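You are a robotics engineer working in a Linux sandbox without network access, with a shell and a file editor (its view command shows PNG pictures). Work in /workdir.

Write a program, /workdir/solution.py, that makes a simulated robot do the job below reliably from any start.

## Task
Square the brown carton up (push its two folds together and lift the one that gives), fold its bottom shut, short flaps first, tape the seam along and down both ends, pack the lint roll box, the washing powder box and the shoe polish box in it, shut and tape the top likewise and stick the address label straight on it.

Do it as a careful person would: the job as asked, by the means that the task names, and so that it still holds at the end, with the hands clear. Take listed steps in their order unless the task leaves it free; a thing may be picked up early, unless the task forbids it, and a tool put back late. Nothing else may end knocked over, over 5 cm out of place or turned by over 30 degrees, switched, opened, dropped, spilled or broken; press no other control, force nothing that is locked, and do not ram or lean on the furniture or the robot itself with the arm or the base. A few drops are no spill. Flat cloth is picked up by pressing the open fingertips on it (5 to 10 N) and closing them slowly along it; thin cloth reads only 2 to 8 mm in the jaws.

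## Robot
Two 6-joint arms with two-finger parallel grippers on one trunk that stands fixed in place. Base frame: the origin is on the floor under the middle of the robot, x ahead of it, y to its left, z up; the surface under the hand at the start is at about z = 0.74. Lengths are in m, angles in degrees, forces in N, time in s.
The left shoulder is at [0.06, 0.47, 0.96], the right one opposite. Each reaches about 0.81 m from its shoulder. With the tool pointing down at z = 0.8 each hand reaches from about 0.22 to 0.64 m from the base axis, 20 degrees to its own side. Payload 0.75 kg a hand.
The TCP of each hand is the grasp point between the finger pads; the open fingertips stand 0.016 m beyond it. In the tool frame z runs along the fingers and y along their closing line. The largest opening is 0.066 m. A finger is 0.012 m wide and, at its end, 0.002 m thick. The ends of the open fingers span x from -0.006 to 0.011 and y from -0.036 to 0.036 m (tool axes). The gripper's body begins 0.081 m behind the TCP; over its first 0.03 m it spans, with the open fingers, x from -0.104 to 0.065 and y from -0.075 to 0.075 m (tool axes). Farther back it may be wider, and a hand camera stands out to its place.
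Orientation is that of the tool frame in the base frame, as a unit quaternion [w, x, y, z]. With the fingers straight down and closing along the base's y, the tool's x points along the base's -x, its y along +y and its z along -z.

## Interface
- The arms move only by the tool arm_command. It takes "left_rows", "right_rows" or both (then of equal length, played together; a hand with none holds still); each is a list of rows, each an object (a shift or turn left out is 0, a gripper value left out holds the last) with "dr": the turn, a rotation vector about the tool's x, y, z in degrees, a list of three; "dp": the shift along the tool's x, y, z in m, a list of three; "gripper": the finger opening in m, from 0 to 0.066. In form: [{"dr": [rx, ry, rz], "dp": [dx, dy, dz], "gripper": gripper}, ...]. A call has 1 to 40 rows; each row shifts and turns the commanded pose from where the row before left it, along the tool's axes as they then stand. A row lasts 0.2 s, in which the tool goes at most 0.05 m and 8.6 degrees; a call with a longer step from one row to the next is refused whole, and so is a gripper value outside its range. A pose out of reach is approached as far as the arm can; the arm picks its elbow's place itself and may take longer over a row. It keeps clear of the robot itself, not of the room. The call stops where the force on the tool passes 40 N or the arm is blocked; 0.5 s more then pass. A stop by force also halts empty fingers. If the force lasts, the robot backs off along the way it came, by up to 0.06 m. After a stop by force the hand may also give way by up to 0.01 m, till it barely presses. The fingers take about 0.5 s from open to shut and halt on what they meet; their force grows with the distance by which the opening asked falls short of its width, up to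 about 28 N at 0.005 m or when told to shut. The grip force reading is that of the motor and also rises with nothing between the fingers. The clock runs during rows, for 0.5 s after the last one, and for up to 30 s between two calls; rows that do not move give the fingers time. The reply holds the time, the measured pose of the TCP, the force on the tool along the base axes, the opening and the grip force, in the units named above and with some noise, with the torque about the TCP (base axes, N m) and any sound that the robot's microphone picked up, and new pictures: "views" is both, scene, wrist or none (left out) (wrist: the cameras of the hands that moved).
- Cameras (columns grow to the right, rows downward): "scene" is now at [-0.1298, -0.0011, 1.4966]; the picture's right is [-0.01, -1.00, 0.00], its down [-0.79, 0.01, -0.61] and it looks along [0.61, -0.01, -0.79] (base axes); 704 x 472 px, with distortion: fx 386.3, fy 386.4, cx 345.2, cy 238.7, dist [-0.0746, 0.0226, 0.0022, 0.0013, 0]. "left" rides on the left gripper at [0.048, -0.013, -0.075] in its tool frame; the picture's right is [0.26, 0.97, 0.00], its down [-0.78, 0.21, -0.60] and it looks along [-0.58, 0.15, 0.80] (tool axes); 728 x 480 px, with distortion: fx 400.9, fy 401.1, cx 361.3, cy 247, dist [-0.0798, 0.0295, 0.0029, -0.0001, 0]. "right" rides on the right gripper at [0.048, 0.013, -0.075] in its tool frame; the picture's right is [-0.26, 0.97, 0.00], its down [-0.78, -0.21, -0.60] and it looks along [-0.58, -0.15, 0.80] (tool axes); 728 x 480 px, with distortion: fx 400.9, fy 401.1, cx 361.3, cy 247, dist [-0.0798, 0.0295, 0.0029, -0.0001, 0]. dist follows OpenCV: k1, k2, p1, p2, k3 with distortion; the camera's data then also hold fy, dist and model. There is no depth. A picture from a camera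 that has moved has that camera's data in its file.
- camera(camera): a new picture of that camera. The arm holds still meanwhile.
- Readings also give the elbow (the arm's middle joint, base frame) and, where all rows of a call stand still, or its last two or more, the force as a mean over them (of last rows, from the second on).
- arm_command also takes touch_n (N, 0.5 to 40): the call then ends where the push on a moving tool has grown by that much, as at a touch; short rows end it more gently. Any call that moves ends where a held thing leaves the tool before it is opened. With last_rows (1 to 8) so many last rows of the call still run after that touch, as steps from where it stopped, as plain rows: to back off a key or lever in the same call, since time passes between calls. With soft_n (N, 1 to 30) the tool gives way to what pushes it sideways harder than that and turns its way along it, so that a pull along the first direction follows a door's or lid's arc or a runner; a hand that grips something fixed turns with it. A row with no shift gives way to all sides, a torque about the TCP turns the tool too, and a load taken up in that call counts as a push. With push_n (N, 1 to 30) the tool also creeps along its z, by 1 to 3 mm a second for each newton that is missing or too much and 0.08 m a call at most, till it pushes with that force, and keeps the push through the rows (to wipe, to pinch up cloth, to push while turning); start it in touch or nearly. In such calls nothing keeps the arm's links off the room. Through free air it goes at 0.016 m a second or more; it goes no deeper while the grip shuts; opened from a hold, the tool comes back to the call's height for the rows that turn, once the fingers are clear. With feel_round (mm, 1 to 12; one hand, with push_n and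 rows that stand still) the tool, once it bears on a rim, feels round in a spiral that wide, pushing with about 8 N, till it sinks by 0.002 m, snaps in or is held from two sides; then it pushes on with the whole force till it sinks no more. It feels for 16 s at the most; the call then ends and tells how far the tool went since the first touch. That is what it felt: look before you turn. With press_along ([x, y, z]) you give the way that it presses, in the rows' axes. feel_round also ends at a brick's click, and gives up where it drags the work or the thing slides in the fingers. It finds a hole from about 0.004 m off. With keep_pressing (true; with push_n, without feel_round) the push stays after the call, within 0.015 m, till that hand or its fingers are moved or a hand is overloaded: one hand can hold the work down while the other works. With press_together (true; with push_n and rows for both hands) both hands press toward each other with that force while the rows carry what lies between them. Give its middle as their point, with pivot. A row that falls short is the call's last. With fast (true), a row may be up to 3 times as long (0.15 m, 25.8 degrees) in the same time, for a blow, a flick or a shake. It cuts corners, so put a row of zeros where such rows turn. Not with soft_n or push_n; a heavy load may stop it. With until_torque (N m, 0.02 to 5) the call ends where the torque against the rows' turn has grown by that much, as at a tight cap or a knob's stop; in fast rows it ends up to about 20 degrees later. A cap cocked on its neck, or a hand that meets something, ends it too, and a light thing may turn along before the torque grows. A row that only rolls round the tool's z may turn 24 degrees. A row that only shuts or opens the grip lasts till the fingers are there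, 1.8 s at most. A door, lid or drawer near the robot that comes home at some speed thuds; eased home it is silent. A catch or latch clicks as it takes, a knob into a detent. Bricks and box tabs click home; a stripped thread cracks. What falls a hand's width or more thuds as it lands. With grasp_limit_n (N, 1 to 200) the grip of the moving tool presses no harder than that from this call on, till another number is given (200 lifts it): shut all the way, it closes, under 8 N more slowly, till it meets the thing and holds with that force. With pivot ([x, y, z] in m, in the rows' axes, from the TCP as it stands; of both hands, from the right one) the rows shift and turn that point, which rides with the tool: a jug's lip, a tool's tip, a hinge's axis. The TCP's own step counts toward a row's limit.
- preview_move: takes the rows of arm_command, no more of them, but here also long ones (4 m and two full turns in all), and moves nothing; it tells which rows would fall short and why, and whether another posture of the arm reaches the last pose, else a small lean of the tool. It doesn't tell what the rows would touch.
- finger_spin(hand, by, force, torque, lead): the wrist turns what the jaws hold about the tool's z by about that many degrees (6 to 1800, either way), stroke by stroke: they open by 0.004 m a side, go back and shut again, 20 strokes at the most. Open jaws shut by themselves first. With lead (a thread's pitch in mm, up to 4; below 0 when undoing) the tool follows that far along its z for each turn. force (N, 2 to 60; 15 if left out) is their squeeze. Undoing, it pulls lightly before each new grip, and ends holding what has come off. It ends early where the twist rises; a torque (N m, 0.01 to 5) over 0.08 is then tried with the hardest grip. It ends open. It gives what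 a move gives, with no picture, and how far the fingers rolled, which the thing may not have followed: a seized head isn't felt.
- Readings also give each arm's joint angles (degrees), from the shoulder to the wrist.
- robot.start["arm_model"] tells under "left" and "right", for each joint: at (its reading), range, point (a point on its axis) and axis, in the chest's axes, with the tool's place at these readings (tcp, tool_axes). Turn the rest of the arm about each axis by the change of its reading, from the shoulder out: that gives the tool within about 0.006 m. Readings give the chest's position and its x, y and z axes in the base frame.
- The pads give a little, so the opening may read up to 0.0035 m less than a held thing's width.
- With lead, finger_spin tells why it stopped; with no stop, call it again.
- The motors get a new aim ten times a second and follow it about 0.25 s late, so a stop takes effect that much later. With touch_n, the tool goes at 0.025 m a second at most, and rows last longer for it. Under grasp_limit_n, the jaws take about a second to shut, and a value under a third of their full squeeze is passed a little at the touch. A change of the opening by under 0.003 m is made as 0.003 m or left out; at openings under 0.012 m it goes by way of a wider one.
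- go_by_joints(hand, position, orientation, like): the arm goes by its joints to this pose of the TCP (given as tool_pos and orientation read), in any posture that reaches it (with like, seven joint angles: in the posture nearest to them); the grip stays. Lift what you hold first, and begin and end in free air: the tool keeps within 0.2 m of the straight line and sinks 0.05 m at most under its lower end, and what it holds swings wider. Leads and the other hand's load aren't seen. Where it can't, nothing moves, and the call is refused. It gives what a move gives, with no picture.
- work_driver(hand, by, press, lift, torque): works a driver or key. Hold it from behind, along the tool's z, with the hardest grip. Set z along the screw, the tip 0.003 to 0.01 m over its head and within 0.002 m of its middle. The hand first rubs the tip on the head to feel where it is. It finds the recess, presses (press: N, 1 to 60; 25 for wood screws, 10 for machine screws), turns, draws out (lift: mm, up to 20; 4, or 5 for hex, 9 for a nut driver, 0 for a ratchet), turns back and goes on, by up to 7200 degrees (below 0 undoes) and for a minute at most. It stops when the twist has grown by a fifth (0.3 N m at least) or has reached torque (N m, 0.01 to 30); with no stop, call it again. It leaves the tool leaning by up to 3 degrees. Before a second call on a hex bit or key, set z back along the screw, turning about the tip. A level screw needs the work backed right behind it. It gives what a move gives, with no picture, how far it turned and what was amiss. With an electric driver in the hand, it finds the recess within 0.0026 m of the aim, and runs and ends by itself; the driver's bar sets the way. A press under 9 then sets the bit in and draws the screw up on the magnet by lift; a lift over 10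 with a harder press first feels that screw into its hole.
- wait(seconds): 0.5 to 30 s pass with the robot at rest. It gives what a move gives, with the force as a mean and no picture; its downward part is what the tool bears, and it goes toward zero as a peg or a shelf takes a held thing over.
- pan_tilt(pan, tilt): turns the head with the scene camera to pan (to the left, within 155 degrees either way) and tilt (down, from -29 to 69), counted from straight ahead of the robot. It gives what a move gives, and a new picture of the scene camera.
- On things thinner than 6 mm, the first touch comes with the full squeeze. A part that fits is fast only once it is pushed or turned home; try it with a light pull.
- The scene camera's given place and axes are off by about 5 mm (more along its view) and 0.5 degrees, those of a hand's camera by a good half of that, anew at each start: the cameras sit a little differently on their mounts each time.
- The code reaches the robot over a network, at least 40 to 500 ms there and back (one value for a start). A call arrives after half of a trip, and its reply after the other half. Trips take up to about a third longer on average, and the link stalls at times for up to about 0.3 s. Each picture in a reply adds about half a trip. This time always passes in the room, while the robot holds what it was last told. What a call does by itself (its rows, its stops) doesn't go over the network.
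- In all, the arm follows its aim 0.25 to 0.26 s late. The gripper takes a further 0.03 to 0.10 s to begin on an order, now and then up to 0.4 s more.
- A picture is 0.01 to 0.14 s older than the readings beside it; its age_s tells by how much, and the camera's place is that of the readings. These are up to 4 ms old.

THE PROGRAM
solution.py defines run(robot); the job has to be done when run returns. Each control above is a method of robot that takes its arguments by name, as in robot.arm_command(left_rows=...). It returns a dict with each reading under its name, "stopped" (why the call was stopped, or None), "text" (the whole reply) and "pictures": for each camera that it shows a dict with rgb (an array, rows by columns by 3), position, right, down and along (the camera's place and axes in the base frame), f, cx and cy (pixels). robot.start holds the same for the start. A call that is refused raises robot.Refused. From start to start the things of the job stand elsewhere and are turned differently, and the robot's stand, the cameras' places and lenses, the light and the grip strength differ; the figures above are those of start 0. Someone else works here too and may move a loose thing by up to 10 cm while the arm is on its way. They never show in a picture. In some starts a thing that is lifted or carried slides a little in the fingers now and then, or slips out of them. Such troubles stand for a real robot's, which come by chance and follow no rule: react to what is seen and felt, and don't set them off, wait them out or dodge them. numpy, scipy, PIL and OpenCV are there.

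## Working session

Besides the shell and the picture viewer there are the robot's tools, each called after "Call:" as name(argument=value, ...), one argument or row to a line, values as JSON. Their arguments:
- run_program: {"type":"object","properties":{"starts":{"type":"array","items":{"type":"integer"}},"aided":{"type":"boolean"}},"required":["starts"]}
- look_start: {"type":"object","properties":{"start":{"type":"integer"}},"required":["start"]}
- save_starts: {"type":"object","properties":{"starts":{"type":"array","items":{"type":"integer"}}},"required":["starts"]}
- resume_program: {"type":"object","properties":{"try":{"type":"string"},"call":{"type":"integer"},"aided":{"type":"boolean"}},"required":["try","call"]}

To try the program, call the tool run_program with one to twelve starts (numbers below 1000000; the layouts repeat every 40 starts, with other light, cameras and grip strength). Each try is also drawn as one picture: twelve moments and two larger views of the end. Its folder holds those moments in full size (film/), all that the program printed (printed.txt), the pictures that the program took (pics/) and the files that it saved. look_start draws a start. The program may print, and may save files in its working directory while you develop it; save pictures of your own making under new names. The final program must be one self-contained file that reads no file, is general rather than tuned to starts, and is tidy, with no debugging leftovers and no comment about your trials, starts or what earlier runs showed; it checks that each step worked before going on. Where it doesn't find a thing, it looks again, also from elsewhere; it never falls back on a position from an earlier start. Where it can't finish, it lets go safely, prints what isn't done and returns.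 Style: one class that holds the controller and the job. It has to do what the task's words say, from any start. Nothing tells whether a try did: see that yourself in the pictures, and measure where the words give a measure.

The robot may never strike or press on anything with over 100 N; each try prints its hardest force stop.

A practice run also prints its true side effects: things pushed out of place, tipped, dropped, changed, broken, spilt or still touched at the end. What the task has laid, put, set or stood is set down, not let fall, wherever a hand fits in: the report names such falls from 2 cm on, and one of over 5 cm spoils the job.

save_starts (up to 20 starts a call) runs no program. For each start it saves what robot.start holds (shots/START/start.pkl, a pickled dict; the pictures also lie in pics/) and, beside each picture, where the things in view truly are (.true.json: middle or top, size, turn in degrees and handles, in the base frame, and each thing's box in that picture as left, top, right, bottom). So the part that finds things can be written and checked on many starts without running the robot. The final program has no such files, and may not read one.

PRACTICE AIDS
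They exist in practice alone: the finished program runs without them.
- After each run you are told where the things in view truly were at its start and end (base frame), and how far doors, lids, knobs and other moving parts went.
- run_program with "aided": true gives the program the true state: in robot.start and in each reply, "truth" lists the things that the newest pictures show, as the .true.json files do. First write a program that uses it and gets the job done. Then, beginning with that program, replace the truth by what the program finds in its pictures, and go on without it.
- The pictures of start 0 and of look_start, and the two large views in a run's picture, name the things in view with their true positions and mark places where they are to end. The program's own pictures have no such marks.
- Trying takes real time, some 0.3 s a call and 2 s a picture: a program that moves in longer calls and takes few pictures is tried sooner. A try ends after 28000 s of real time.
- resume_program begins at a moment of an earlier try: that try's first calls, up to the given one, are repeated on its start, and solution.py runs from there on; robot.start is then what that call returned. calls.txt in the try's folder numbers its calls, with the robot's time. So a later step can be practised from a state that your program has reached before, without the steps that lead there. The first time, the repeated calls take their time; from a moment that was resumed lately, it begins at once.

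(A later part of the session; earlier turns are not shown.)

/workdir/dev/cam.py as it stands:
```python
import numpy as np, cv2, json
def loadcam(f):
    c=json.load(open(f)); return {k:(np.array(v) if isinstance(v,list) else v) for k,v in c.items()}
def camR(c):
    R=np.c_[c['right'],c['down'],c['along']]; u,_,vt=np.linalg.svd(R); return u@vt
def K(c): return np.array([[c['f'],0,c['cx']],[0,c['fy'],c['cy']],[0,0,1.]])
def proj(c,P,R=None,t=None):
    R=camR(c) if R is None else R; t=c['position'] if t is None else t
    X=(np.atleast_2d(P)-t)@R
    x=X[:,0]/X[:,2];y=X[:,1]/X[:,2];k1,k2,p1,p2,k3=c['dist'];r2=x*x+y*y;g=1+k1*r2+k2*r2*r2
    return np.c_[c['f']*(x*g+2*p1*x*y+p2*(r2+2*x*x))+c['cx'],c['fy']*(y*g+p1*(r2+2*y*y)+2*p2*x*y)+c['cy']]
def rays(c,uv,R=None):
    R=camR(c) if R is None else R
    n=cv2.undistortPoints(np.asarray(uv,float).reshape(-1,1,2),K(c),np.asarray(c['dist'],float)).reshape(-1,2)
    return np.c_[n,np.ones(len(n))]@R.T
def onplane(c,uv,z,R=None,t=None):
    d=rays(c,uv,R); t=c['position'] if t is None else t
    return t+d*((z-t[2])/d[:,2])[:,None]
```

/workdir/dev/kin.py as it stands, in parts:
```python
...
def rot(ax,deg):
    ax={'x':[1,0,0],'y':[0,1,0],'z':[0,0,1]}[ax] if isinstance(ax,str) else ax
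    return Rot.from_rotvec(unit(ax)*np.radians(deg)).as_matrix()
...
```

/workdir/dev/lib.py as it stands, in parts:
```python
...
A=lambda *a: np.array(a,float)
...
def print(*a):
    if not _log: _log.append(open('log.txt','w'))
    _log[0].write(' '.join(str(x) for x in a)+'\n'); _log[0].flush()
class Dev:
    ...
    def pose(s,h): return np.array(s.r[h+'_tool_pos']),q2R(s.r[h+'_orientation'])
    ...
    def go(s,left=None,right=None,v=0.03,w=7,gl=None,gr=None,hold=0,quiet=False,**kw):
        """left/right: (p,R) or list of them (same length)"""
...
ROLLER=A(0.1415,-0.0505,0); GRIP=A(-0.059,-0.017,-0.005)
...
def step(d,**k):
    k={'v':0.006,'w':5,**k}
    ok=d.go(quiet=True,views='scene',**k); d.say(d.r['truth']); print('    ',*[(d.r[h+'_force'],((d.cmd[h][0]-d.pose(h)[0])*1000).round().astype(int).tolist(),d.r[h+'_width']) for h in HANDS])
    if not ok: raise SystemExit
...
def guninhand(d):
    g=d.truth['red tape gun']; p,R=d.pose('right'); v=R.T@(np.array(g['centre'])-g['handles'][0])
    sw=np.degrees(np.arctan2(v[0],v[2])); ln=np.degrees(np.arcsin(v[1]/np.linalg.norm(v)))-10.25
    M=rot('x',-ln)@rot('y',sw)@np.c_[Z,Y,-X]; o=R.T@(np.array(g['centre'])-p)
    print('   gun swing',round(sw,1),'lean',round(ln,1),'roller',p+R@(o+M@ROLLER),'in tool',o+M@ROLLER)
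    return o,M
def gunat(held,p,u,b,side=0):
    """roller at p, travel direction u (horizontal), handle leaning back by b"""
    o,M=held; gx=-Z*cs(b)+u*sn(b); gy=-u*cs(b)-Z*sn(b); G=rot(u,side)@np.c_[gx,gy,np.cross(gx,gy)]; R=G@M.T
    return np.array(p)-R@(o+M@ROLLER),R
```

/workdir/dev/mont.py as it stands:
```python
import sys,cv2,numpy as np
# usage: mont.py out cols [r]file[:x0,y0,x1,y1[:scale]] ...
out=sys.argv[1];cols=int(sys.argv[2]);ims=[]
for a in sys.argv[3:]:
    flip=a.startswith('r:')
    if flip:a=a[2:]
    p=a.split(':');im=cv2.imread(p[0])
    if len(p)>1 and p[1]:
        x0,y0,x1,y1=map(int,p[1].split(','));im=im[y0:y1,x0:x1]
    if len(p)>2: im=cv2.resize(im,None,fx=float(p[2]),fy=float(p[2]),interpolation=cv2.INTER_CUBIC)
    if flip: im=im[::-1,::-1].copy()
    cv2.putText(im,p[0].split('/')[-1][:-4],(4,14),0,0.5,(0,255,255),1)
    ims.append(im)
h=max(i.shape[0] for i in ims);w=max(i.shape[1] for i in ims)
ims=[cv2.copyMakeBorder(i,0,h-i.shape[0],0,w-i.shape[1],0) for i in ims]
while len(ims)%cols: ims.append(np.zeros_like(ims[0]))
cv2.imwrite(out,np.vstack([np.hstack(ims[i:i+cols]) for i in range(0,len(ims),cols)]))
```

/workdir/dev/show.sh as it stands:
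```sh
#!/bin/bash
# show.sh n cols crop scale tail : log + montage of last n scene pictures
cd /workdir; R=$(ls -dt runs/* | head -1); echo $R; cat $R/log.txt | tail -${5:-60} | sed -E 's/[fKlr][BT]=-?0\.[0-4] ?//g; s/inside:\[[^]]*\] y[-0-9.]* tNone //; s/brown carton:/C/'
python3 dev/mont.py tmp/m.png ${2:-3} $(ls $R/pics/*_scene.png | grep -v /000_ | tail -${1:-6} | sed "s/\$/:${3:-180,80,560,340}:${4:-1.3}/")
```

Call:
resume_program(
  try="055_start0",
  call=184,
  aided=true,
)

```text
start 0: the program ran to its end; ended at 340 s after 12 calls; force stops 0; side effects: post carton back bottom is still touched; post carton front bottom is still touched; post gun is still touched; picture: runs/059_start0/film.png
truly, at the start (base frame, m): brown carton middle [0.405, 0.005, 0.742], turned -90.0 degrees; lint roll box middle [0.595, 0.079, 0.763], turned 138.0 degrees; brown carton inside top [0.36, 0.005, 0.818], turned -90.0 degrees; washing powder box middle [0.629, -0.098, 0.76], turned 10.0 degrees; shoe polish box middle [0.6, -0.205, 0.758], turned -177.0 degrees; address label middle [0.55, 0.22, 0.815], turned -90.0 degrees; brown carton back bottom flap middle [0.316, -0.145, 0.751], turned to 0.0 degrees (shut 90.0, open 0.0); brown carton back wall middle [0.405, -0.145, 0.751], turned to 178.0 degrees (shut 90.0, open 0.0); brown carton left bottom flap middle [0.32, 0.04, 0.748], turned to 0.0 degrees (shut 90.0, open 0.0); brown carton front bottom flap middle [0.316, 0.005, 0.742], turned to 0.0 degrees (shut 90.0, open 0.0); brown carton back top flap middle [0.494, -0.145, 0.751], turned to 0.0 degrees (shut 90.0, open 0.0); brown carton left wall middle [0.405, 0.04, 0.748], turned to 2.0 degrees (shut 90.0, open 0.0); brown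 carton left top flap middle [0.49, 0.04, 0.748], turned to 0.0 degrees (shut 90.0, open 0.0); brown carton front top flap middle [0.494, 0.005, 0.742], turned to 0.0 degrees (shut 90.0, open 0.0); label feeder middle [0.576, 0.22, 0.777], turned -90.0 degrees; red tape gun middle [0.444, -0.403, 0.769], turned 5.0 degrees
truly, at the end (base frame, m): brown carton middle [0.207, 0.017, 0.862], turned -87.0 degrees; lint roll box middle [0.595, 0.079, 0.763], turned 138.0 degrees; brown carton inside top [0.282, 0.021, 0.909], turned -87.0 degrees; washing powder box middle [0.629, -0.098, 0.76], turned 10.0 degrees; shoe polish box middle [0.6, -0.205, 0.758], turned -177.0 degrees; address label middle [0.55, 0.22, 0.815], turned -90.0 degrees; brown carton left bottom flap middle [0.277, 0.094, 0.905], turned to 98.5 degrees (shut 90.0, open 0.0); brown carton back bottom flap middle [0.321, 0.02, 0.916], turned to 90.4 degrees (shut 90.0, open 0.0); brown carton front bottom flap middle [0.243, 0.019, 0.913], turned to 90.3 degrees (shut 90.0, open 0.0); brown carton left wall middle [0.277, 0.131, 0.864], turned to 88.7 degrees (shut 90.0, open 0.0); brown carton back wall middle [0.36, 0.023, 0.867], turned to 91.3 degrees (shut 90.0, open 0.0); brown carton right bottom flap middle [0.287, -0.054, 0.911], turned to 90.1 degrees (shut 90.0, open 0.0); red tape gun middle [0.288, -0.056, 1.029], turned 94.0 degrees; brown carton right wall middle [0.29, -0.092, 0.864], turned to 88.7 degrees (shut 90.0, open 0.0); brown carton front top flap middle [0.209, 0.017, 0.773], turned to -0.4 degrees (shut 90.0, open 0.0); brown carton right top flap middle [0.293, -0.092, 0.78], turned to 0.0 degrees (shut 90.0, open 0.0)
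truly, parts that move: brown carton back bottom flap turns from 90 (shut) to 0 (open) degrees: 0 at the start, 0 to 90.4 on the way, 90.4 at the end; brown carton back wall turns from 90 (shut) to 0 (open) degrees: 178 at the start, 91.3 to 178 on the way, 91.3 at the end; brown carton left bottom flap turns from 90 (shut) to 0 (open) degrees: 0 at the start, 0 to 98.5 on the way, 98.5 at the end; brown carton front bottom flap turns from 90 (shut) to 0 (open) degrees: 0 at the start, 0 to 90.3 on the way, 90.3 at the end; brown carton back top flap turns from 90 (shut) to 0 (open) degrees: 0 at the start, 0 to 0 on the way, 0 at the end; brown carton left wall turns from 90 (shut) to 0 (open) degrees: 2 at the start, 2 to 88.7 on the way, 88.7 at the end; brown carton left top flap turns from 90 (shut) to 0 (open) degrees: 0 at the start, 0 to 0 on the way, 0 at the end; brown carton front top flap turns from 90 (shut) to 0 (open) degrees: 0 at the start, -0.4 to 0 on the way, -0.4 at the end
```

```bash
cd /workdir; dev/show.sh 8 4 200,60,540,340 1.1 60 | cut -c1-260
```

```text
runs/059_start0
   gun swing -3.2 lean 2.7 roller [ 0.4859 -0.3667  0.8436] in tool [-0.0266 -0.0233  0.2569]
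#185 l [0.2871 0.0778 0.9347] lag [ -9.2   7.2 -29.6] [2.5 2.6 0.4] F [0.9, -0.2, 14.0] w 0.0488 q [ 49   5 122  69  27 -96]
   gun swing -8.6 lean -1.9 roller [ 0.2733 -0.2377  0.8967] in tool [-0.0528 -0.0374  0.2492]
#188 T KB=90.3 C[0.207, 0.017, 0.862] y-87.0 t88 fB=90.3 lB=98.5 lw=88.7 rB=90.0 rw=88.7
     ([0.9, -1.3, 15.8], [-9, 7, -30], 0.0488) ([3.1, 2.8, 1.4], [-3, -2, 8], 0.0218)
   gun swing -8.0 lean -1.6 roller [ 0.2936 -0.1429  0.9592] in tool [-0.0502 -0.0373  0.2477]
#189 T KB=90.3 C[0.207, 0.017, 0.862] y-87.0 t88 fB=90.3 lB=98.5 lw=88.7 rB=90.0 rw=88.7
     ([0.7, -0.9, 15.3], [-9, 7, -30], 0.0488) ([-3.4, -4.2, -8.2], [1, 3, 6], 0.0218)
   gun swing -8.2 lean -1.3 roller [ 0.2842 -0.0789  0.9593] in tool [-0.0498 -0.0348  0.2468]
#190 T KB=90.3 C[0.207, 0.016, 0.862] y-87.0 t88 fB=90.3 lB=98.5 lw=88.7 rB=90.0 rw=88.7
     ([1.1, -0.7, 15.2], [-9, 7, -29], 0.0488) ([3.1, 2.0, 5.1], [0, -1, 0], 0.0218)
   gun swing -8.7 lean -2.0 roller [ 0.2867 -0.0683  0.9282] in tool [-0.0517 -0.0379  0.2463]
#191 T KB=90.3 C[0.207, 0.017, 0.862] y-87.0 t88 fB=90.3 lB=98.5 lw=88.7 rB=90.0 rw=88.7
     ([-0.2, -1.4, 15.0], [-9, 7, -29], 0.0488) ([3.2, 1.9, 6.3], [0, -1, -2], 0.0227)
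   gun swing -8.8 lean -6.8 roller [ 0.2851 -0.0486  0.9282] in tool [-0.0523 -0.0589  0.2403]
#192 T KB=90.3 C[0.207, 0.017, 0.862] y-87.0 t88 fB=90.3 lB=98.5 lw=88.7 rB=90.0 rw=88.7
     ([0.7, -0.1, 15.1], [-9, 7, -29], 0.0488) ([3.0, 1.1, 12.1], [2, -1, -10], 0.023)
   gun swing -9.2 lean -8.5 roller [ 0.2827 -0.0371  0.928 ] in tool [-0.0547 -0.0659  0.2386]
#193 T KB=90.4 C[0.207, 0.017, 0.862] y-87.0 t88 fB=90.3 lB=98.5 lw=88.7 rB=90.0 rw=88.7
     ([0.7, -0.3, 13.6], [-9, 7, -29], 0.0488) ([-2.1, -3.5, 6.2], [4, 0, -8], 0.023)
   gun swing -9.5 lean -8.8 roller [ 0.2784 -0.0172  0.9291] in tool [-0.055  -0.0669  0.2372]
#194 T KB=90.4 C[0.207, 0.017, 0.862] y-87.0 t88 fB=90.3 lB=98.5 lw=88.7 rB=90.0 rw=88.7
     ([0.4, -0.7, 14.7], [-9, 7, -29], 0.0488) ([-1.4, -4.5, 7.3], [4, 0, -8], 0.023)
   gun swing -9.5 lean -8.2 roller [0.2775 0.0008 0.928 ] in tool [-0.055  -0.0645  0.2376]
#195 T KB=90.4 C[0.207, 0.017, 0.862] y-87.0 t88 fB=90.3 lB=98.5 lw=88.7 rB=90.1 rw=88.7
     ([0.9, -1.0, 14.8], [-9, 7, -29], 0.0488) ([-1.4, -3.7, 4.7], [3, 0, -9], 0.0232)
   gun swing -10.1 lean -8.8 roller [0.2748 0.0317 0.9292] in tool [-0.0565 -0.0657  0.2366]
#196 T KB=90.4 C[0.207, 0.017, 0.862] y-87.0 t88 fB=90.3 lB=98.5 lw=88.7 rB=90.1 rw=88.7
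     ([0.7, 0.1, 15.0], [-8, 8, -29], 0.049) ([-1.5, -6.1, 5.1], [0, 3, -10], 0.0232)
   gun swing -9.9 lean -8.5 roller [0.2795 0.0558 0.929 ] in tool [-0.0553 -0.0635  0.237 ]
['brown carton right bottom flap', 'red tape gun', 'brown carton right wall', 'brown carton front top flap', 'brown carton right top flap', 'label feeder']
```

View /workdir/tmp/m.png

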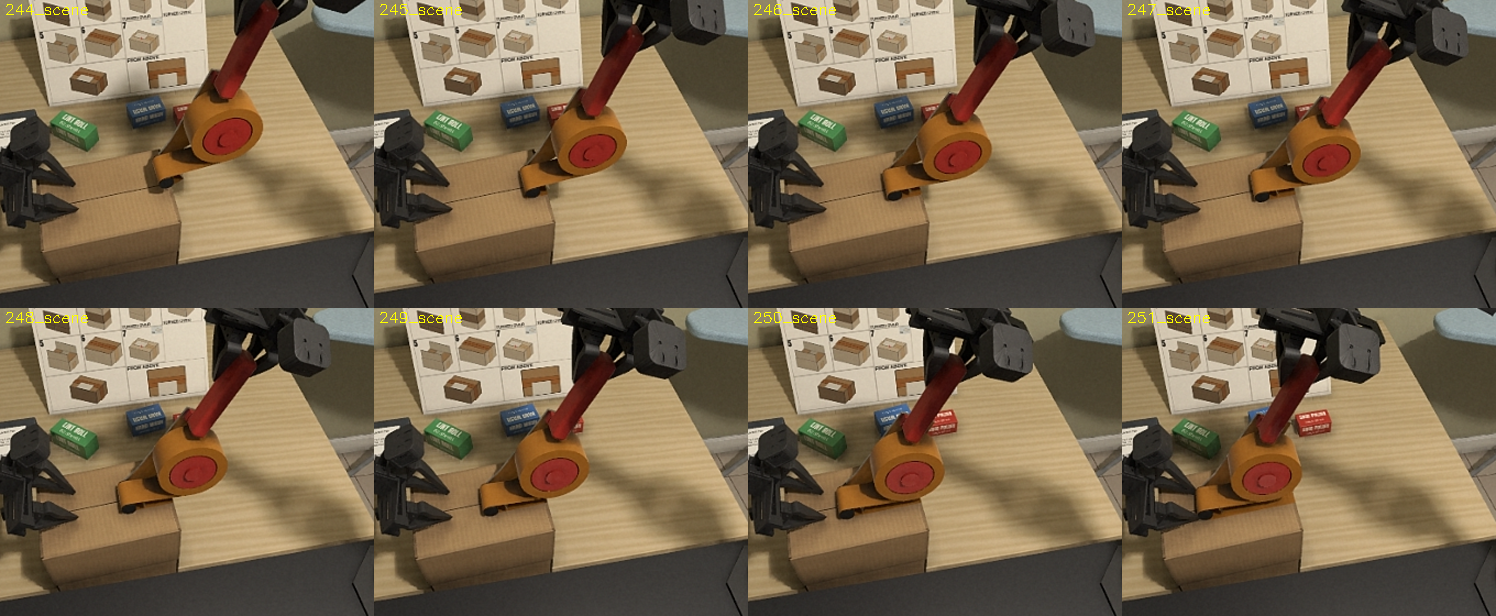

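```bash
cd /workdir; cat > solution.py <<'E'
import sys; sys.path.insert(0,'/workdir/dev')
from lib import *
def run(robot):
    d=Dev(robot,('059_start0',196)); d.v['say']=()
    c=A(0.283,0.02,0.917); a=rot('z',3)@Y; H=guninhand(d)
    G=lambda s,z,b: gunat(H,c+a*s+Z*z,a,b)
    for s,z,b in ((0.035,0.03,25),(0.035,0.06,15),(0.04,0.0,25),(0.04,0.002,35),(0.04,0.002,45),(0.04,0.002,55),(0.04,0.002,65),(0.04,0.03,65),(0.04,0.08,40),(-0.05,0.12,20)): step(d,right=G(s,z,b)); guninhand(d); print([l for l in d.r['text'].split('\n') if 'sound' in l or 'hear' in l])
    print([t['name'] for t in d.r['truth']][10:])
E
python3 dev/mont.py tmp/a.png 2 runs/059_start0/pics/249_scene.png:220,130,440,290:3 runs/059_start0/pics/251_scene.png:220,130,440,290:3
```

```text
(no output)
```

Call:
resume_program(
  try="059_start0",
  call=196,
  aided=true,
)

```text
start 0: the program ran to its end; ended at 344 s after 2 calls; force stops 0; side effects: post carton back bottom is still touched; post carton front bottom is still touched; post gun is still touched; picture: runs/060_start0/film.png
truly, at the start (base frame, m): brown carton middle [0.405, 0.005, 0.742], turned -90.0 degrees; lint roll box middle [0.595, 0.079, 0.763], turned 138.0 degrees; brown carton inside top [0.36, 0.005, 0.818], turned -90.0 degrees; washing powder box middle [0.629, -0.098, 0.76], turned 10.0 degrees; shoe polish box middle [0.6, -0.205, 0.758], turned -177.0 degrees; address label middle [0.55, 0.22, 0.815], turned -90.0 degrees; brown carton back bottom flap middle [0.316, -0.145, 0.751], turned to 0.0 degrees (shut 90.0, open 0.0); brown carton back wall middle [0.405, -0.145, 0.751], turned to 178.0 degrees (shut 90.0, open 0.0); brown carton left bottom flap middle [0.32, 0.04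, 0.748], turned to 0.0 degrees (shut 90.0, open 0.0); brown carton front bottom flap middle [0.316, 0.005, 0.742], turned to 0.0 degrees (shut 90.0, open 0.0); brown carton back top flap middle [0.494, -0.145, 0.751], turned to 0.0 degrees (shut 90.0, open 0.0); brown carton left wall middle [0.405, 0.04, 0.748], turned to 2.0 degrees (shut 90.0, open 0.0); brown carton left top flap middle [0.49, 0.04, 0.748], turned to 0.0 degrees (shut 90.0, open 0.0); brown carton front top flap middle [0.494, 0.005, 0.742], turned to 0.0 degrees (shut 90.0, open 0.0); label feeder middle [0.576, 0.22, 0.777], turned -90.0 degrees; red tape gun middle [0.444, -0.403, 0.769], turned 5.0 degrees
truly, at the end (base frame, m): brown carton middle [0.207, 0.017, 0.862], turned -87.0 degrees; lint roll box middle [0.595, 0.079, 0.763], turned 138.0 degrees; brown carton inside top [0.282, 0.021, 0.909], turned -87.0 degrees; shoe polish box middle [0.6, -0.205, 0.758], turned -177.0 degrees; address label middle [0.55, 0.22, 0.815], turned -90.0 degrees; brown carton left bottom flap middle [0.277, 0.094, 0.905], turned to 98.5 degrees (shut 90.0, open 0.0); brown carton back bottom flap middle [0.321, 0.02, 0.916], turned to 90.3 degrees (shut 90.0, open 0.0); brown carton front bottom flap middle [0.243, 0.019, 0.913], turned to 90.3 degrees (shut 90.0, open 0.0); brown carton left wall middle [0.277, 0.131, 0.864], turned to 88.7 degrees (shut 90.0, open 0.0); brown carton back wall middle [0.36, 0.023, 0.867], turned to 91.3 degrees (shut 90.0, open 0.0); brown carton right bottom flap middle [0.287, -0.054, 0.911], turned to 90.0 degrees (shut 90.0, open 0.0); red tape gun middle [0.293, -0.056, 1.071], turned 77.0 degrees; brown carton right wall middle [0.29, -0.092, 0.864], turned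 to 88.7 degrees (shut 90.0, open 0.0); brown carton front top flap middle [0.209, 0.017, 0.773], turned to -0.4 degrees (shut 90.0, open 0.0); brown carton right top flap middle [0.293, -0.092, 0.78], turned to 0.0 degrees (shut 90.0, open 0.0); label feeder middle [0.576, 0.22, 0.777], turned -90.0 degrees
truly, parts that move: brown carton back bottom flap turns from 90 (shut) to 0 (open) degrees: 0 at the start, 0 to 90.4 on the way, 90.3 at the end; brown carton back wall turns from 90 (shut) to 0 (open) degrees: 178 at the start, 91.3 to 178 on the way, 91.3 at the end; brown carton left bottom flap turns from 90 (shut) to 0 (open) degrees: 0 at the start, 0 to 98.5 on the way, 98.5 at the end; brown carton front bottom flap turns from 90 (shut) to 0 (open) degrees: 0 at the start, 0 to 90.3 on the way, 90.3 at the end; brown carton back top flap turns from 90 (shut) to 0 (open) degrees: 0 at the start, 0 to 0 on the way, 0 at the end; brown carton left wall turns from 90 (shut) to 0 (open) degrees: 2 at the start, 2 to 88.7 on the way, 88.7 at the end; brown carton left top flap turns from 90 (shut) to 0 (open) degrees: 0 at the start, 0 to 0 on the way, 0 at the end; brown carton front top flap turns from 90 (shut) to 0 (open) degrees: 0 at the start, -0.4 to 0 on the way, -0.4 at the end
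```

```bash
cd /workdir; dev/show.sh 10 4 220,110,460,300 1.6 60 | cut -c1-260
```

```text
runs/060_start0
   gun swing -9.9 lean -8.5 roller [0.2795 0.0558 0.929 ] in tool [-0.0553 -0.0636  0.2369]
#197 T KB=90.3 C[0.207, 0.017, 0.862] y-87.0 t88 fB=90.3 lB=98.5 lw=88.7 rB=90.0 rw=88.7
     ([0.8, -0.9, 15.7], [-8, 8, -30], 0.0488) ([-3.5, -6.2, -7.2], [3, 2, 7], 0.0222)
   gun swing -7.1 lean -3.7 roller [0.2905 0.0336 0.9271] in tool [-0.0436 -0.0434  0.2454]
[]
#198 r [ 0.2979 -0.0508  1.1856] lag [0. 0. 0.] [0. 0. 0.] F [-1.1, -2.5, -6.7] w 0.0218 q [  62   33   15   -4  119 -121]
     ['right hand out of reach, approached as far as the arm can: row 8 (row 8: the arm is stretched; short by 0.007 m and 1.0 degrees)']
```

View /workdir/tmp/m.png

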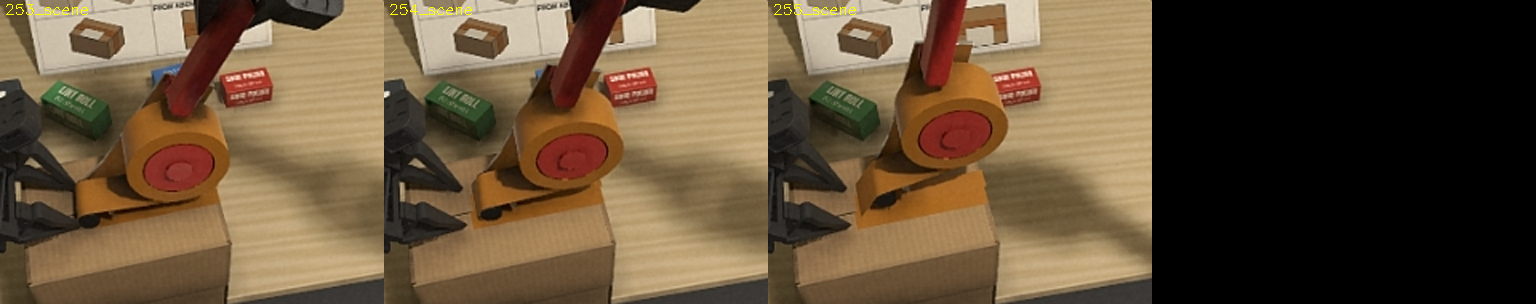

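```bash
cd /workdir; python3 dev/mont.py tmp/a.png 1 runs/060_start0/pics/255_scene.png:240,130,420,290:5; cat > solution.py <<'E'
import sys; sys.path.insert(0,'/workdir/dev')
from lib import *
def run(robot):
    d=Dev(robot,('059_start0',196)); d.v['say']=()
    c=A(0.283,0.02,0.917); a=rot('z',3)@Y; H=guninhand(d)
    G=lambda s,z,b: gunat(H,c+a*s+Z*z,a,b)
    for s,z,b in ((0.035,0.002,40),(0.035,0.002,47),(0.035,0.002,54),(0.035,0.002,61),(0.035,0.002,68),(0.035,0.03,65),(0.02,0.08,55),(-0.1,0.12,40)): step(d,right=G(s,z,b)); guninhand(d); print([l for l in d.r['text'].split('\n') if 'sound' in l or 'hear' in l])
    print([t['name'] for t in d.r['truth']][10:])
E
```

```text
(no output)
```

Call:
resume_program(
  try="059_start0",
  call=196,
  aided=true,
)

```text
start 0: the program ran to its end; ended at 348 s after 4 calls; force stops 0; side effects: post carton back bottom is still touched; post carton front bottom is still touched; post gun is still touched; post gun does not stay where it was left; picture: runs/061_start0/film.png
truly, at the start (base frame, m): brown carton middle [0.405, 0.005, 0.742], turned -90.0 degrees; lint roll box middle [0.595, 0.079, 0.763], turned 138.0 degrees; brown carton inside top [0.36, 0.005, 0.818], turned -90.0 degrees; washing powder box middle [0.629, -0.098, 0.76], turned 10.0 degrees; shoe polish box middle [0.6, -0.205, 0.758], turned -177.0 degrees; address label middle [0.55, 0.22, 0.815], turned -90.0 degrees; brown carton back bottom flap middle [0.316, -0.145, 0.751], turned to 0.0 degrees (shut 90.0, open 0.0); brown carton back wall middle [0.405, -0.145, 0.751], turned to 178.0 degrees (shut 90.0, open 0.0); brown carton left bottom flap middle [0.32, 0.04, 0.748], turned to 0.0 degrees (shut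 90.0, open 0.0); brown carton front bottom flap middle [0.316, 0.005, 0.742], turned to 0.0 degrees (shut 90.0, open 0.0); brown carton back top flap middle [0.494, -0.145, 0.751], turned to 0.0 degrees (shut 90.0, open 0.0); brown carton left wall middle [0.405, 0.04, 0.748], turned to 2.0 degrees (shut 90.0, open 0.0); brown carton left top flap middle [0.49, 0.04, 0.748], turned to 0.0 degrees (shut 90.0, open 0.0); brown carton front top flap middle [0.494, 0.005, 0.742], turned to 0.0 degrees (shut 90.0, open 0.0); label feeder middle [0.576, 0.22, 0.777], turned -90.0 degrees; red tape gun middle [0.444, -0.403, 0.769], turned 5.0 degrees
truly, at the end (base frame, m): brown carton middle [0.21, 0.026, 0.862], turned -88.0 degrees; lint roll box middle [0.595, 0.079, 0.763], turned 138.0 degrees; brown carton inside top [0.286, 0.028, 0.909], turned -88.0 degrees; washing powder box middle [0.629, -0.098, 0.76], turned 10.0 degrees; shoe polish box middle [0.6, -0.205, 0.758], turned -177.0 degrees; address label middle [0.55, 0.22, 0.815], turned -90.0 degrees; brown carton left bottom flap middle [0.283, 0.1, 0.905], turned to 98.5 degrees (shut 90.0, open 0.0); brown carton front bottom flap middle [0.247, 0.027, 0.913], turned to 90.3 degrees (shut 90.0, open 0.0); brown carton back bottom flap middle [0.324, 0.026, 0.916], turned to 90.4 degrees (shut 90.0, open 0.0); brown carton left wall middle [0.284, 0.138, 0.864], turned to 88.8 degrees (shut 90.0, open 0.0); brown carton back wall middle [0.364, 0.027, 0.866], turned to 91.2 degrees (shut 90.0, open 0.0); brown carton right bottom flap middle [0.288, -0.047, 0.911], turned to 90.1 degrees (shut 90.0, open 0.0); red tape gun middle [0.302, -0.091, 0.998], turned 97.0 degrees; brown carton right wall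 middle [0.29, -0.085, 0.864], turned to 88.8 degrees (shut 90.0, open 0.0); brown carton back top flap middle [0.364, 0.027, 0.778], turned to 4.1 degrees (shut 90.0, open 0.0); brown carton front top flap middle [0.213, 0.026, 0.773], turned to -0.4 degrees (shut 90.0, open 0.0)
truly, parts that move: brown carton back bottom flap turns from 90 (shut) to 0 (open) degrees: 0 at the start, 0 to 90.4 on the way, 90.4 at the end; brown carton back wall turns from 90 (shut) to 0 (open) degrees: 178 at the start, 91.2 to 178 on the way, 91.2 at the end; brown carton left bottom flap turns from 90 (shut) to 0 (open) degrees: 0 at the start, 0 to 98.5 on the way, 98.5 at the end; brown carton front bottom flap turns from 90 (shut) to 0 (open) degrees: 0 at the start, 0 to 90.3 on the way, 90.3 at the end; brown carton back top flap turns from 90 (shut) to 0 (open) degrees: 0 at the start, 0 to 4.1 on the way, 4.1 at the end; brown carton left wall turns from 90 (shut) to 0 (open) degrees: 2 at the start, 2 to 88.8 on the way, 88.8 at the end; brown carton left top flap turns from 90 (shut) to 0 (open) degrees: 0 at the start, 0 to 0 on the way, 0 at the end; brown carton front top flap turns from 90 (shut) to 0 (open) degrees: 0 at the start, -0.4 to 0 on the way, -0.4 at the end
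```

```bash
cd /workdir; dev/show.sh 8 4 220,110,460,300 1.6 60 | cut -c1-260
```

```text
runs/061_start0
   gun swing -9.9 lean -8.5 roller [0.2795 0.0558 0.929 ] in tool [-0.0553 -0.0636  0.2369]
#197 T KB=90.4 Kw=91.3 C[0.207, 0.017, 0.862] y-87.0 t88 fB=90.3 lB=98.5 lw=88.7 rB=90.1 rw=88.7
     ([1.2, 0.2, 14.1], [-9, 7, -29], 0.0496) ([1.1, 0.7, 10.3], [2, -1, -7], 0.023)
   gun swing -9.9 lean -8.6 roller [0.2806 0.0628 0.9313] in tool [-0.055  -0.0684  0.2367]
['heard: rip']
#198 T KB=90.4 Kw=91.3 C[0.209, 0.02, 0.862] y-88.0 t88 fB=90.3 lB=98.5 lw=88.7 rB=90.1 rT=-2.2 rw=88.7
     ([1.9, -0.1, 14.5], [-9, 7, -29], 0.0488) ([0.9, -4.0, 18.8], [-5, 1, -18], 0.0226)
   gun swing -13.1 lean -7.9 roller [0.2816 0.0623 0.9486] in tool [-0.0677 -0.0674  0.2335]
[]
#199 T KB=90.4 Kw=91.2 C[0.21, 0.025, 0.862] y-88.0 t88 fB=90.3 lB=98.5 lw=88.8 rB=90.1 rT=-5.7 rw=88.8
     ([0.7, -0.3, 14.4], [-9, 7, -29], 0.0488) ([5.5, -10.9, 23.1], [-15, 7, -24], 0.0227)
   gun swing -18.2 lean -9.1 roller [0.281  0.0597 0.9691] in tool [-0.0864 -0.0755  0.2247]
[]
#200 r [ 0.3253 -0.1791  1.0559] lag [0. 0. 0.] [0. 0. 0.] F [5.5, -12.6, 24.3] w 0.0229 q [  31  -16  124   55   42 -174]
     ['right hand out of reach, approached as far as the arm can: row 4 (row 4: joint 6 at its end (1 is at the shoulder); short by 0.004 m and 1.0 degrees)']
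```

View /workdir/tmp/m.png

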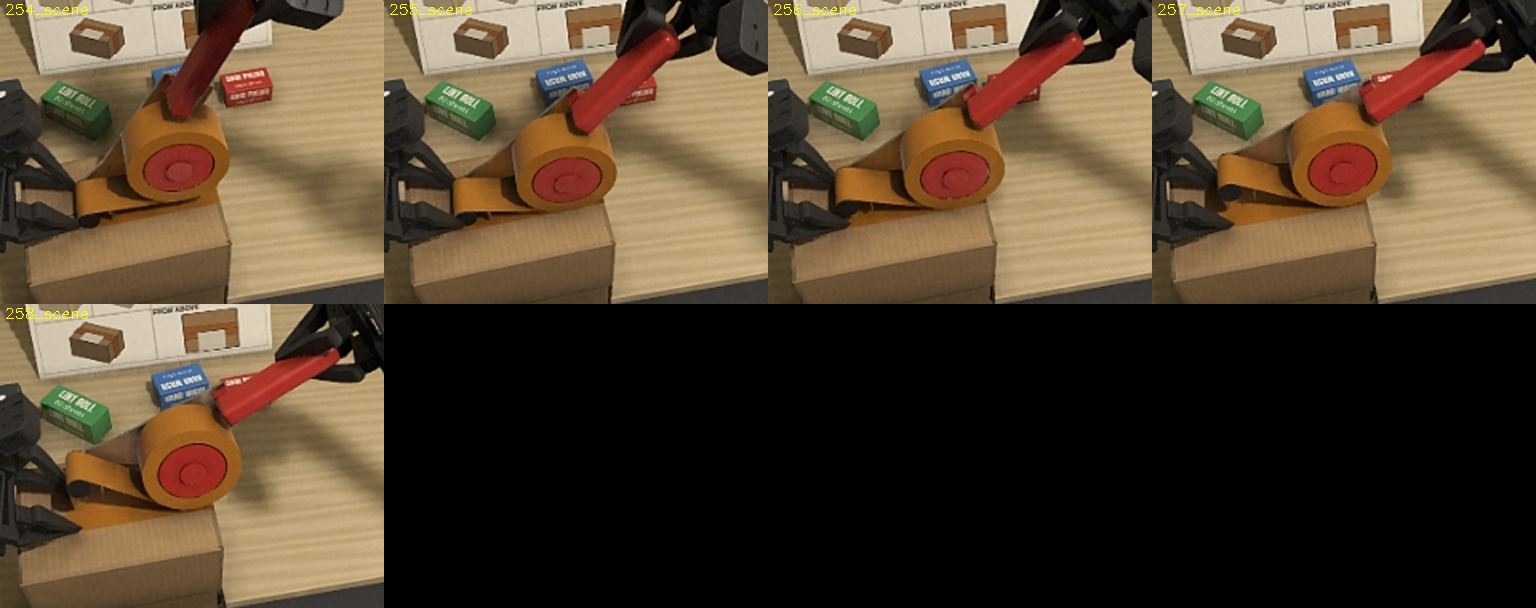

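View /workdir/tmp/a.png

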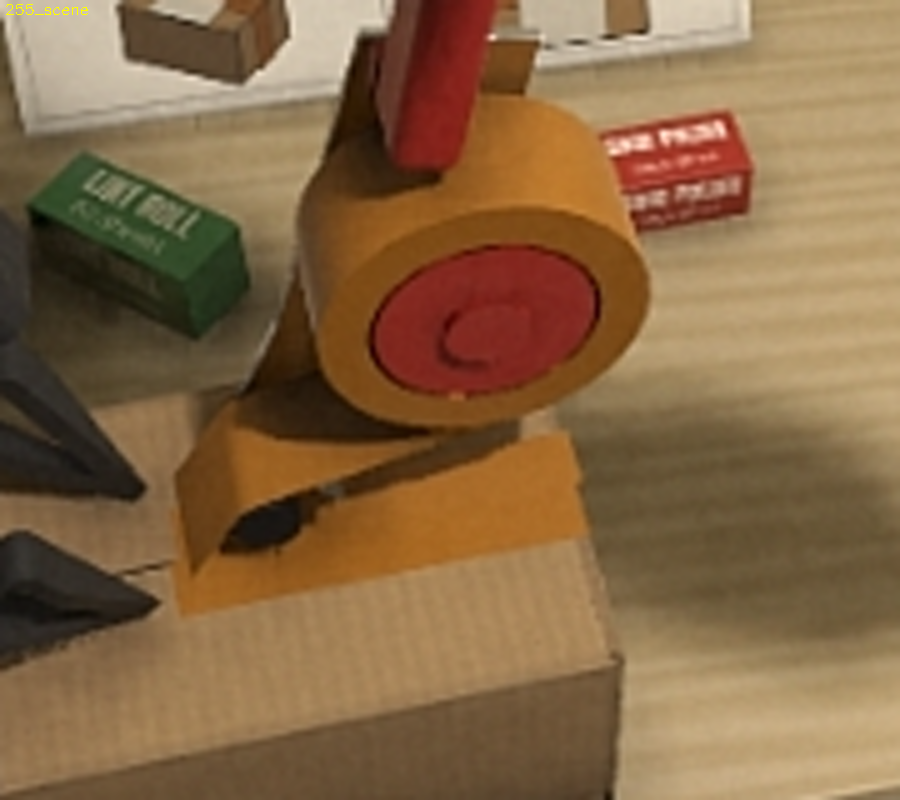

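```bash
cd /workdir; cat >> dev/lib.py <<'E'
def gstep(d,pose,**k):
    k={'v':0.006,'w':5,**k}
    ok=d.go(right=pose,quiet=True,views='scene',**k); t=d.truth['brown carton']
    g=d.truth['red tape gun']; p,R=d.pose('right'); v=R.T@(np.array(g['centre'])-g['handles'][0])
    sw=np.degrees(np.arctan2(v[0],v[2])); ln=np.degrees(np.arcsin(v[1]/np.linalg.norm(v)))-10.25
    M=rot('x',-ln)@rot('y',sw)@np.c_[Z,Y,-X]; o=R.T@(np.array(g['centre'])-p); G=R@M
    print(f'#{d.n} C',t['centre'],t['yaw'],'sw %.0f play %.0f'%(sw,ln),'roller',(p+R@(o+M@ROLLER)).round(3),'nose',G[:,0].round(2),'F',d.r['right_force'],((d.cmd['right'][0]-p)*1000).round().astype(int).tolist(),[l for l in d.r['text'].split('\n') if 'heard' in l],[d.truth[n+' bottom flap']['now'] for n in ('front','back')])
    if not ok: raise SystemExit
E
cat > solution.py <<'E'
import sys; sys.path.insert(0,'/workdir/dev')
from lib import *
def run(robot):
    d=Dev(robot,('059_start0',188)); d.v['say']=()
    c=A(0.288,0.02,0.917); a=rot('z',3)@Y; H=guninhand(d)
    G=lambda s,z,b: gunat(H,c+a*s+Z*z,a,b)
    for s,z,b in ((-0.16,-0.04,30),(-0.125,-0.04,30),(-0.115,-0.04,30),(-0.10,-0.04,30),(-0.10,-0.02,30),(-0.11,0.005,30),(-0.11,0.03,25),(-0.09,0.03,15),(-0.08,0.01,15),(-0.05,0.005,15),(-0.02,0.005,15),(-0.02,0.06,20)): gstep(d,G(s,z,b))
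E
```

```text
(no output)
```

Call:
resume_program(
  try="059_start0",
  call=188,
  aided=true,
)

```text
start 0: the program ran to its end; ended at 351 s after 12 calls; force stops 0; side effects: post carton back bottom is still touched; post carton front bottom is still touched; post gun is still touched; picture: runs/062_start0/film.png
truly, at the start (base frame, m): brown carton middle [0.405, 0.005, 0.742], turned -90.0 degrees; lint roll box middle [0.595, 0.079, 0.763], turned 138.0 degrees; brown carton inside top [0.36, 0.005, 0.818], turned -90.0 degrees; washing powder box middle [0.629, -0.098, 0.76], turned 10.0 degrees; shoe polish box middle [0.6, -0.205, 0.758], turned -177.0 degrees; address label middle [0.55, 0.22, 0.815], turned -90.0 degrees; brown carton back bottom flap middle [0.316, -0.145, 0.751], turned to 0.0 degrees (shut 90.0, open 0.0); brown carton back wall middle [0.405, -0.145, 0.751], turned to 178.0 degrees (shut 90.0, open 0.0); brown carton left bottom flap middle [0.32, 0.04, 0.748], turned to 0.0 degrees (shut 90.0, open 0.0); brown carton front bottom flap middle [0.316, 0.005, 0.742], turned to 0.0 degrees (shut 90.0, open 0.0); brown carton back top flap middle [0.494, -0.145, 0.751], turned to 0.0 degrees (shut 90.0, open 0.0); brown carton left wall middle [0.405, 0.04, 0.748], turned to 2.0 degrees (shut 90.0, open 0.0); brown carton left top flap middle [0.49, 0.04, 0.748], turned to 0.0 degrees (shut 90.0, open 0.0); brown carton front top flap middle [0.494, 0.005, 0.742], turned to 0.0 degrees (shut 90.0, open 0.0); label feeder middle [0.576, 0.22, 0.777], turned -90.0 degrees; red tape gun middle [0.444, -0.403, 0.769], turned 5.0 degrees
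truly, at the end (base frame, m): brown carton middle [0.211, 0.057, 0.862], turned -88.0 degrees; lint roll box middle [0.595, 0.079, 0.763], turned 138.0 degrees; brown carton inside top [0.286, 0.06, 0.909], turned -88.0 degrees; washing powder box middle [0.629, -0.098, 0.76], turned 10.0 degrees; address label middle [0.55, 0.22, 0.815], turned -90.0 degrees; brown carton front bottom flap middle [0.247, 0.059, 0.913], turned to 90.3 degrees (shut 90.0, open 0.0); brown carton back bottom flap middle [0.325, 0.059, 0.916], turned to 90.3 degrees (shut 90.0, open 0.0); brown carton left bottom flap middle [0.283, 0.133, 0.905], turned to 98.4 degrees (shut 90.0, open 0.0); brown carton right bottom flap middle [0.29, -0.015, 0.911], turned to 90.0 degrees (shut 90.0, open 0.0); brown carton back wall middle [0.364, 0.06, 0.866], turned to 91.3 degrees (shut 90.0, open 0.0); brown carton left wall middle [0.283, 0.17, 0.864], turned to 88.7 degrees (shut 90.0, open 0.0); red tape gun middle [0.305, -0.101, 1.071], turned 80.0 degrees; brown carton right wall middle [0.292, -0.053, 0.864], turned to 88.7 degrees (shut 90.0, open 0.0); brown carton front top flap middle [0.213, 0.057, 0.773], turned to -0.4 degrees (shut 90.0, open 0.0); brown carton left top flap middle [0.286, 0.169, 0.779], turned to 2.4 degrees (shut 90.0, open 0.0); brown carton right top flap middle [0.295, -0.057, 0.78], turned to -5.3 degrees (shut 90.0, open 0.0)
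truly, parts that move: brown carton back bottom flap turns from 90 (shut) to 0 (open) degrees: 0 at the start, 0 to 90.4 on the way, 90.3 at the end; brown carton back wall turns from 90 (shut) to 0 (open) degrees: 178 at the start, 91.3 to 178 on the way, 91.3 at the end; brown carton left bottom flap turns from 90 (shut) to 0 (open) degrees: 0 at the start, 0 to 98.5 on the way, 98.4 at the end; brown carton front bottom flap turns from 90 (shut) to 0 (open) degrees: 0 at the start, 0 to 90.3 on the way, 90.3 at the end; brown carton back top flap turns from 90 (shut) to 0 (open) degrees: 0 at the start, 0 to 0 on the way, 0 at the end; brown carton left wall turns from 90 (shut) to 0 (open) degrees: 2 at the start, 2 to 88.7 on the way, 88.7 at the end; brown carton left top flap turns from 90 (shut) to 0 (open) degrees: 0 at the start, 0 to 2.4 on the way, 2.4 at the end; brown carton front top flap turns from 90 (shut) to 0 (open) degrees: 0 at the start, -0.4 to 0 on the way, -0.4 at the end
```

```bash
cd /workdir; dev/show.sh 12 4 240,130,460,310 1.6 60 | cut -c1-260
```

```text
runs/062_start0
   gun swing -8.0 lean -1.6 roller [ 0.2936 -0.1429  0.9592] in tool [-0.05   -0.0373  0.2477]
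#189 C [0.207, 0.017, 0.862] -87.0 sw -8 play -3 roller [ 0.295 -0.136  0.874] nose [-0.04  0.5  -0.87] F [4.9, 1.9, -1.9] [0, 1, 7] [] [90.3, 90.3]
#190 C [0.207, 0.017, 0.862] -87.0 sw -8 play -2 roller [ 0.291 -0.107  0.87 ] nose [-0.03  0.49 -0.87] F [-2.9, -2.5, -5.8] [4, 4, 8] [] [90.3, 90.3]
#191 C [0.207, 0.017, 0.862] -87.0 sw -8 play -1 roller [ 0.293 -0.105  0.866] nose [-0.03  0.47 -0.88] F [-3.1, -5.0, -5.9] [2, 7, 8] [] [90.3, 90.3]
#192 C [0.207, 0.017, 0.862] -87.0 sw -8 play 2 roller [ 0.294 -0.106  0.856] nose [-0.03  0.41 -0.91] F [-3.5, -5.5, -5.7] [0, 10, 9] [] [90.3, 90.3]
#193 C [0.207, 0.017, 0.862] -87.0 sw -8 play 3 roller [ 0.297 -0.106  0.874] nose [-0.02  0.4  -0.92] F [-2.9, -4.7, -7.6] [-1, 7, 9] [] [90.3, 90.3]
#194 C [0.207, 0.017, 0.862] -87.0 sw -8 play 3 roller [ 0.293 -0.109  0.899] nose [-0.03  0.41 -0.91] F [-1.6, 0.0, -7.4] [1, 2, 11] [] [90.3, 90.3]
#195 C [0.207, 0.017, 0.862] -87.0 sw -8 play 4 roller [ 0.294 -0.113  0.929] nose [-0.02  0.33 -0.94] F [-3.0, -2.5, -8.8] [1, 3, 6] [] [90.3, 90.3]
#196 C [0.207, 0.017, 0.862] -87.0 sw -8 play 4 roller [ 0.294 -0.099  0.931] nose [-0.01  0.16 -0.99] F [-2.1, -3.6, -8.6] [0, 3, 5] [] [90.3, 90.3]
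#197 C [0.21, 0.022, 0.862] -88.0 sw -10 play 4 roller [ 0.296 -0.091  0.928] nose [-0.02  0.18 -0.98] F [0.8, -3.9, 15.1] [-3, 9, -9] ['heard: rip'] [90.3, 90.4]
#198 C [0.211, 0.029, 0.862] -88.0 sw -9 play 7 roller [ 0.301 -0.096  0.899] nose [-0.02  0.06 -1.  ] F [-2.6, -11.8, -8.3] [-10, 14, 7] ['heard: rip'] [90.3, 90.3]
#199 C [0.211, 0.057, 0.862] -88.0 sw -10 play 9 roller [ 0.297 -0.068  0.897] nose [-0.03  0.04 -1.  ] F [-3.5, -11.6, -9.3] [-8, 12, 8] [] [90.3, 90.3]
#200 C [0.211, 0.057, 0.862] -88.0 sw -3 play -0 roller [ 0.309 -0.013  0.948] nose [ 0.04  0.28 -0.96] F [0.5, 2.4, -6.9] [-3, -4, 18] ['heard: rip'] [90.3, 90.3]
```

View /workdir/tmp/m.png

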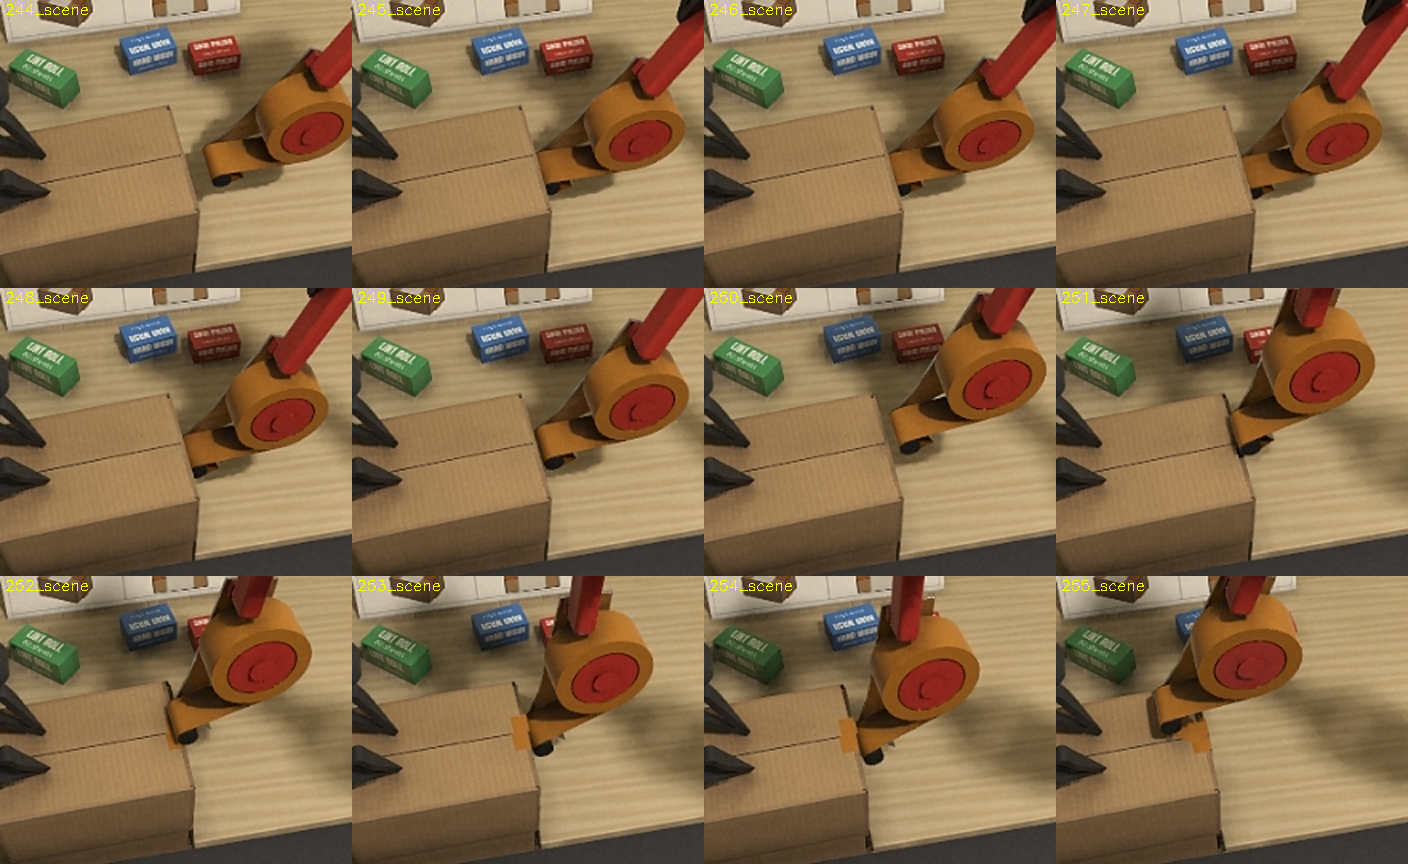

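```bash
cd /workdir; python3 - <<'E'
import pickle
for run in ('059','060','061','062'):
    R=pickle.load(open(f'runs/{run}_start0/rec.pkl','rb'))
    print(run,[(n,{k:v for k,v in r.items() if 'hear' in k or 'sound' in k}) for n,c,r,p in R if any(('hear' in k or 'sound' in k) and r[k] for k in r)])
print(R[-1][2].keys())
E
python3 -c "
import cv2
im=cv2.imread('/workdir/runs/062_start0/film.png'); print(im.shape); h=im.shape[0]; cv2.imwrite('/workdir/tmp/a.png',im[int(h*0.55):])"
```

```text
059 [(190, {'heard': 'rip'}), (191, {'heard': 'rip'}), (193, {'heard': 'rip'}), (194, {'heard': 'rip'}), (195, {'heard': 'rip'}), (196, {'heard': 'rip'})]
060 [(196, {'heard': 'rip'})]
061 [(196, {'heard': 'rip'}), (197, {'heard': 'rip'})]
062 [(197, {'heard': 'rip'}), (198, {'heard': 'rip'}), (200, {'heard': 'rip'})]
dict_keys(['stopped', 'time', 'left_tool_pos', 'left_orientation', 'left_force', 'left_moment', 'left_width', 'left_finger_force', 'left_joint angles', 'left_elbow', 'right_tool_pos', 'right_orientation', 'right_force', 'right_moment', 'right_width', 'right_finger_force', 'right_joint angles', 'right_elbow', "right joints allow a turn about the tool's z of", 'chest position', 'chest axes', 'head pan, tilt', 'heard', 'stops so far', 'truth'])
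(1000, 1280, 3)
```

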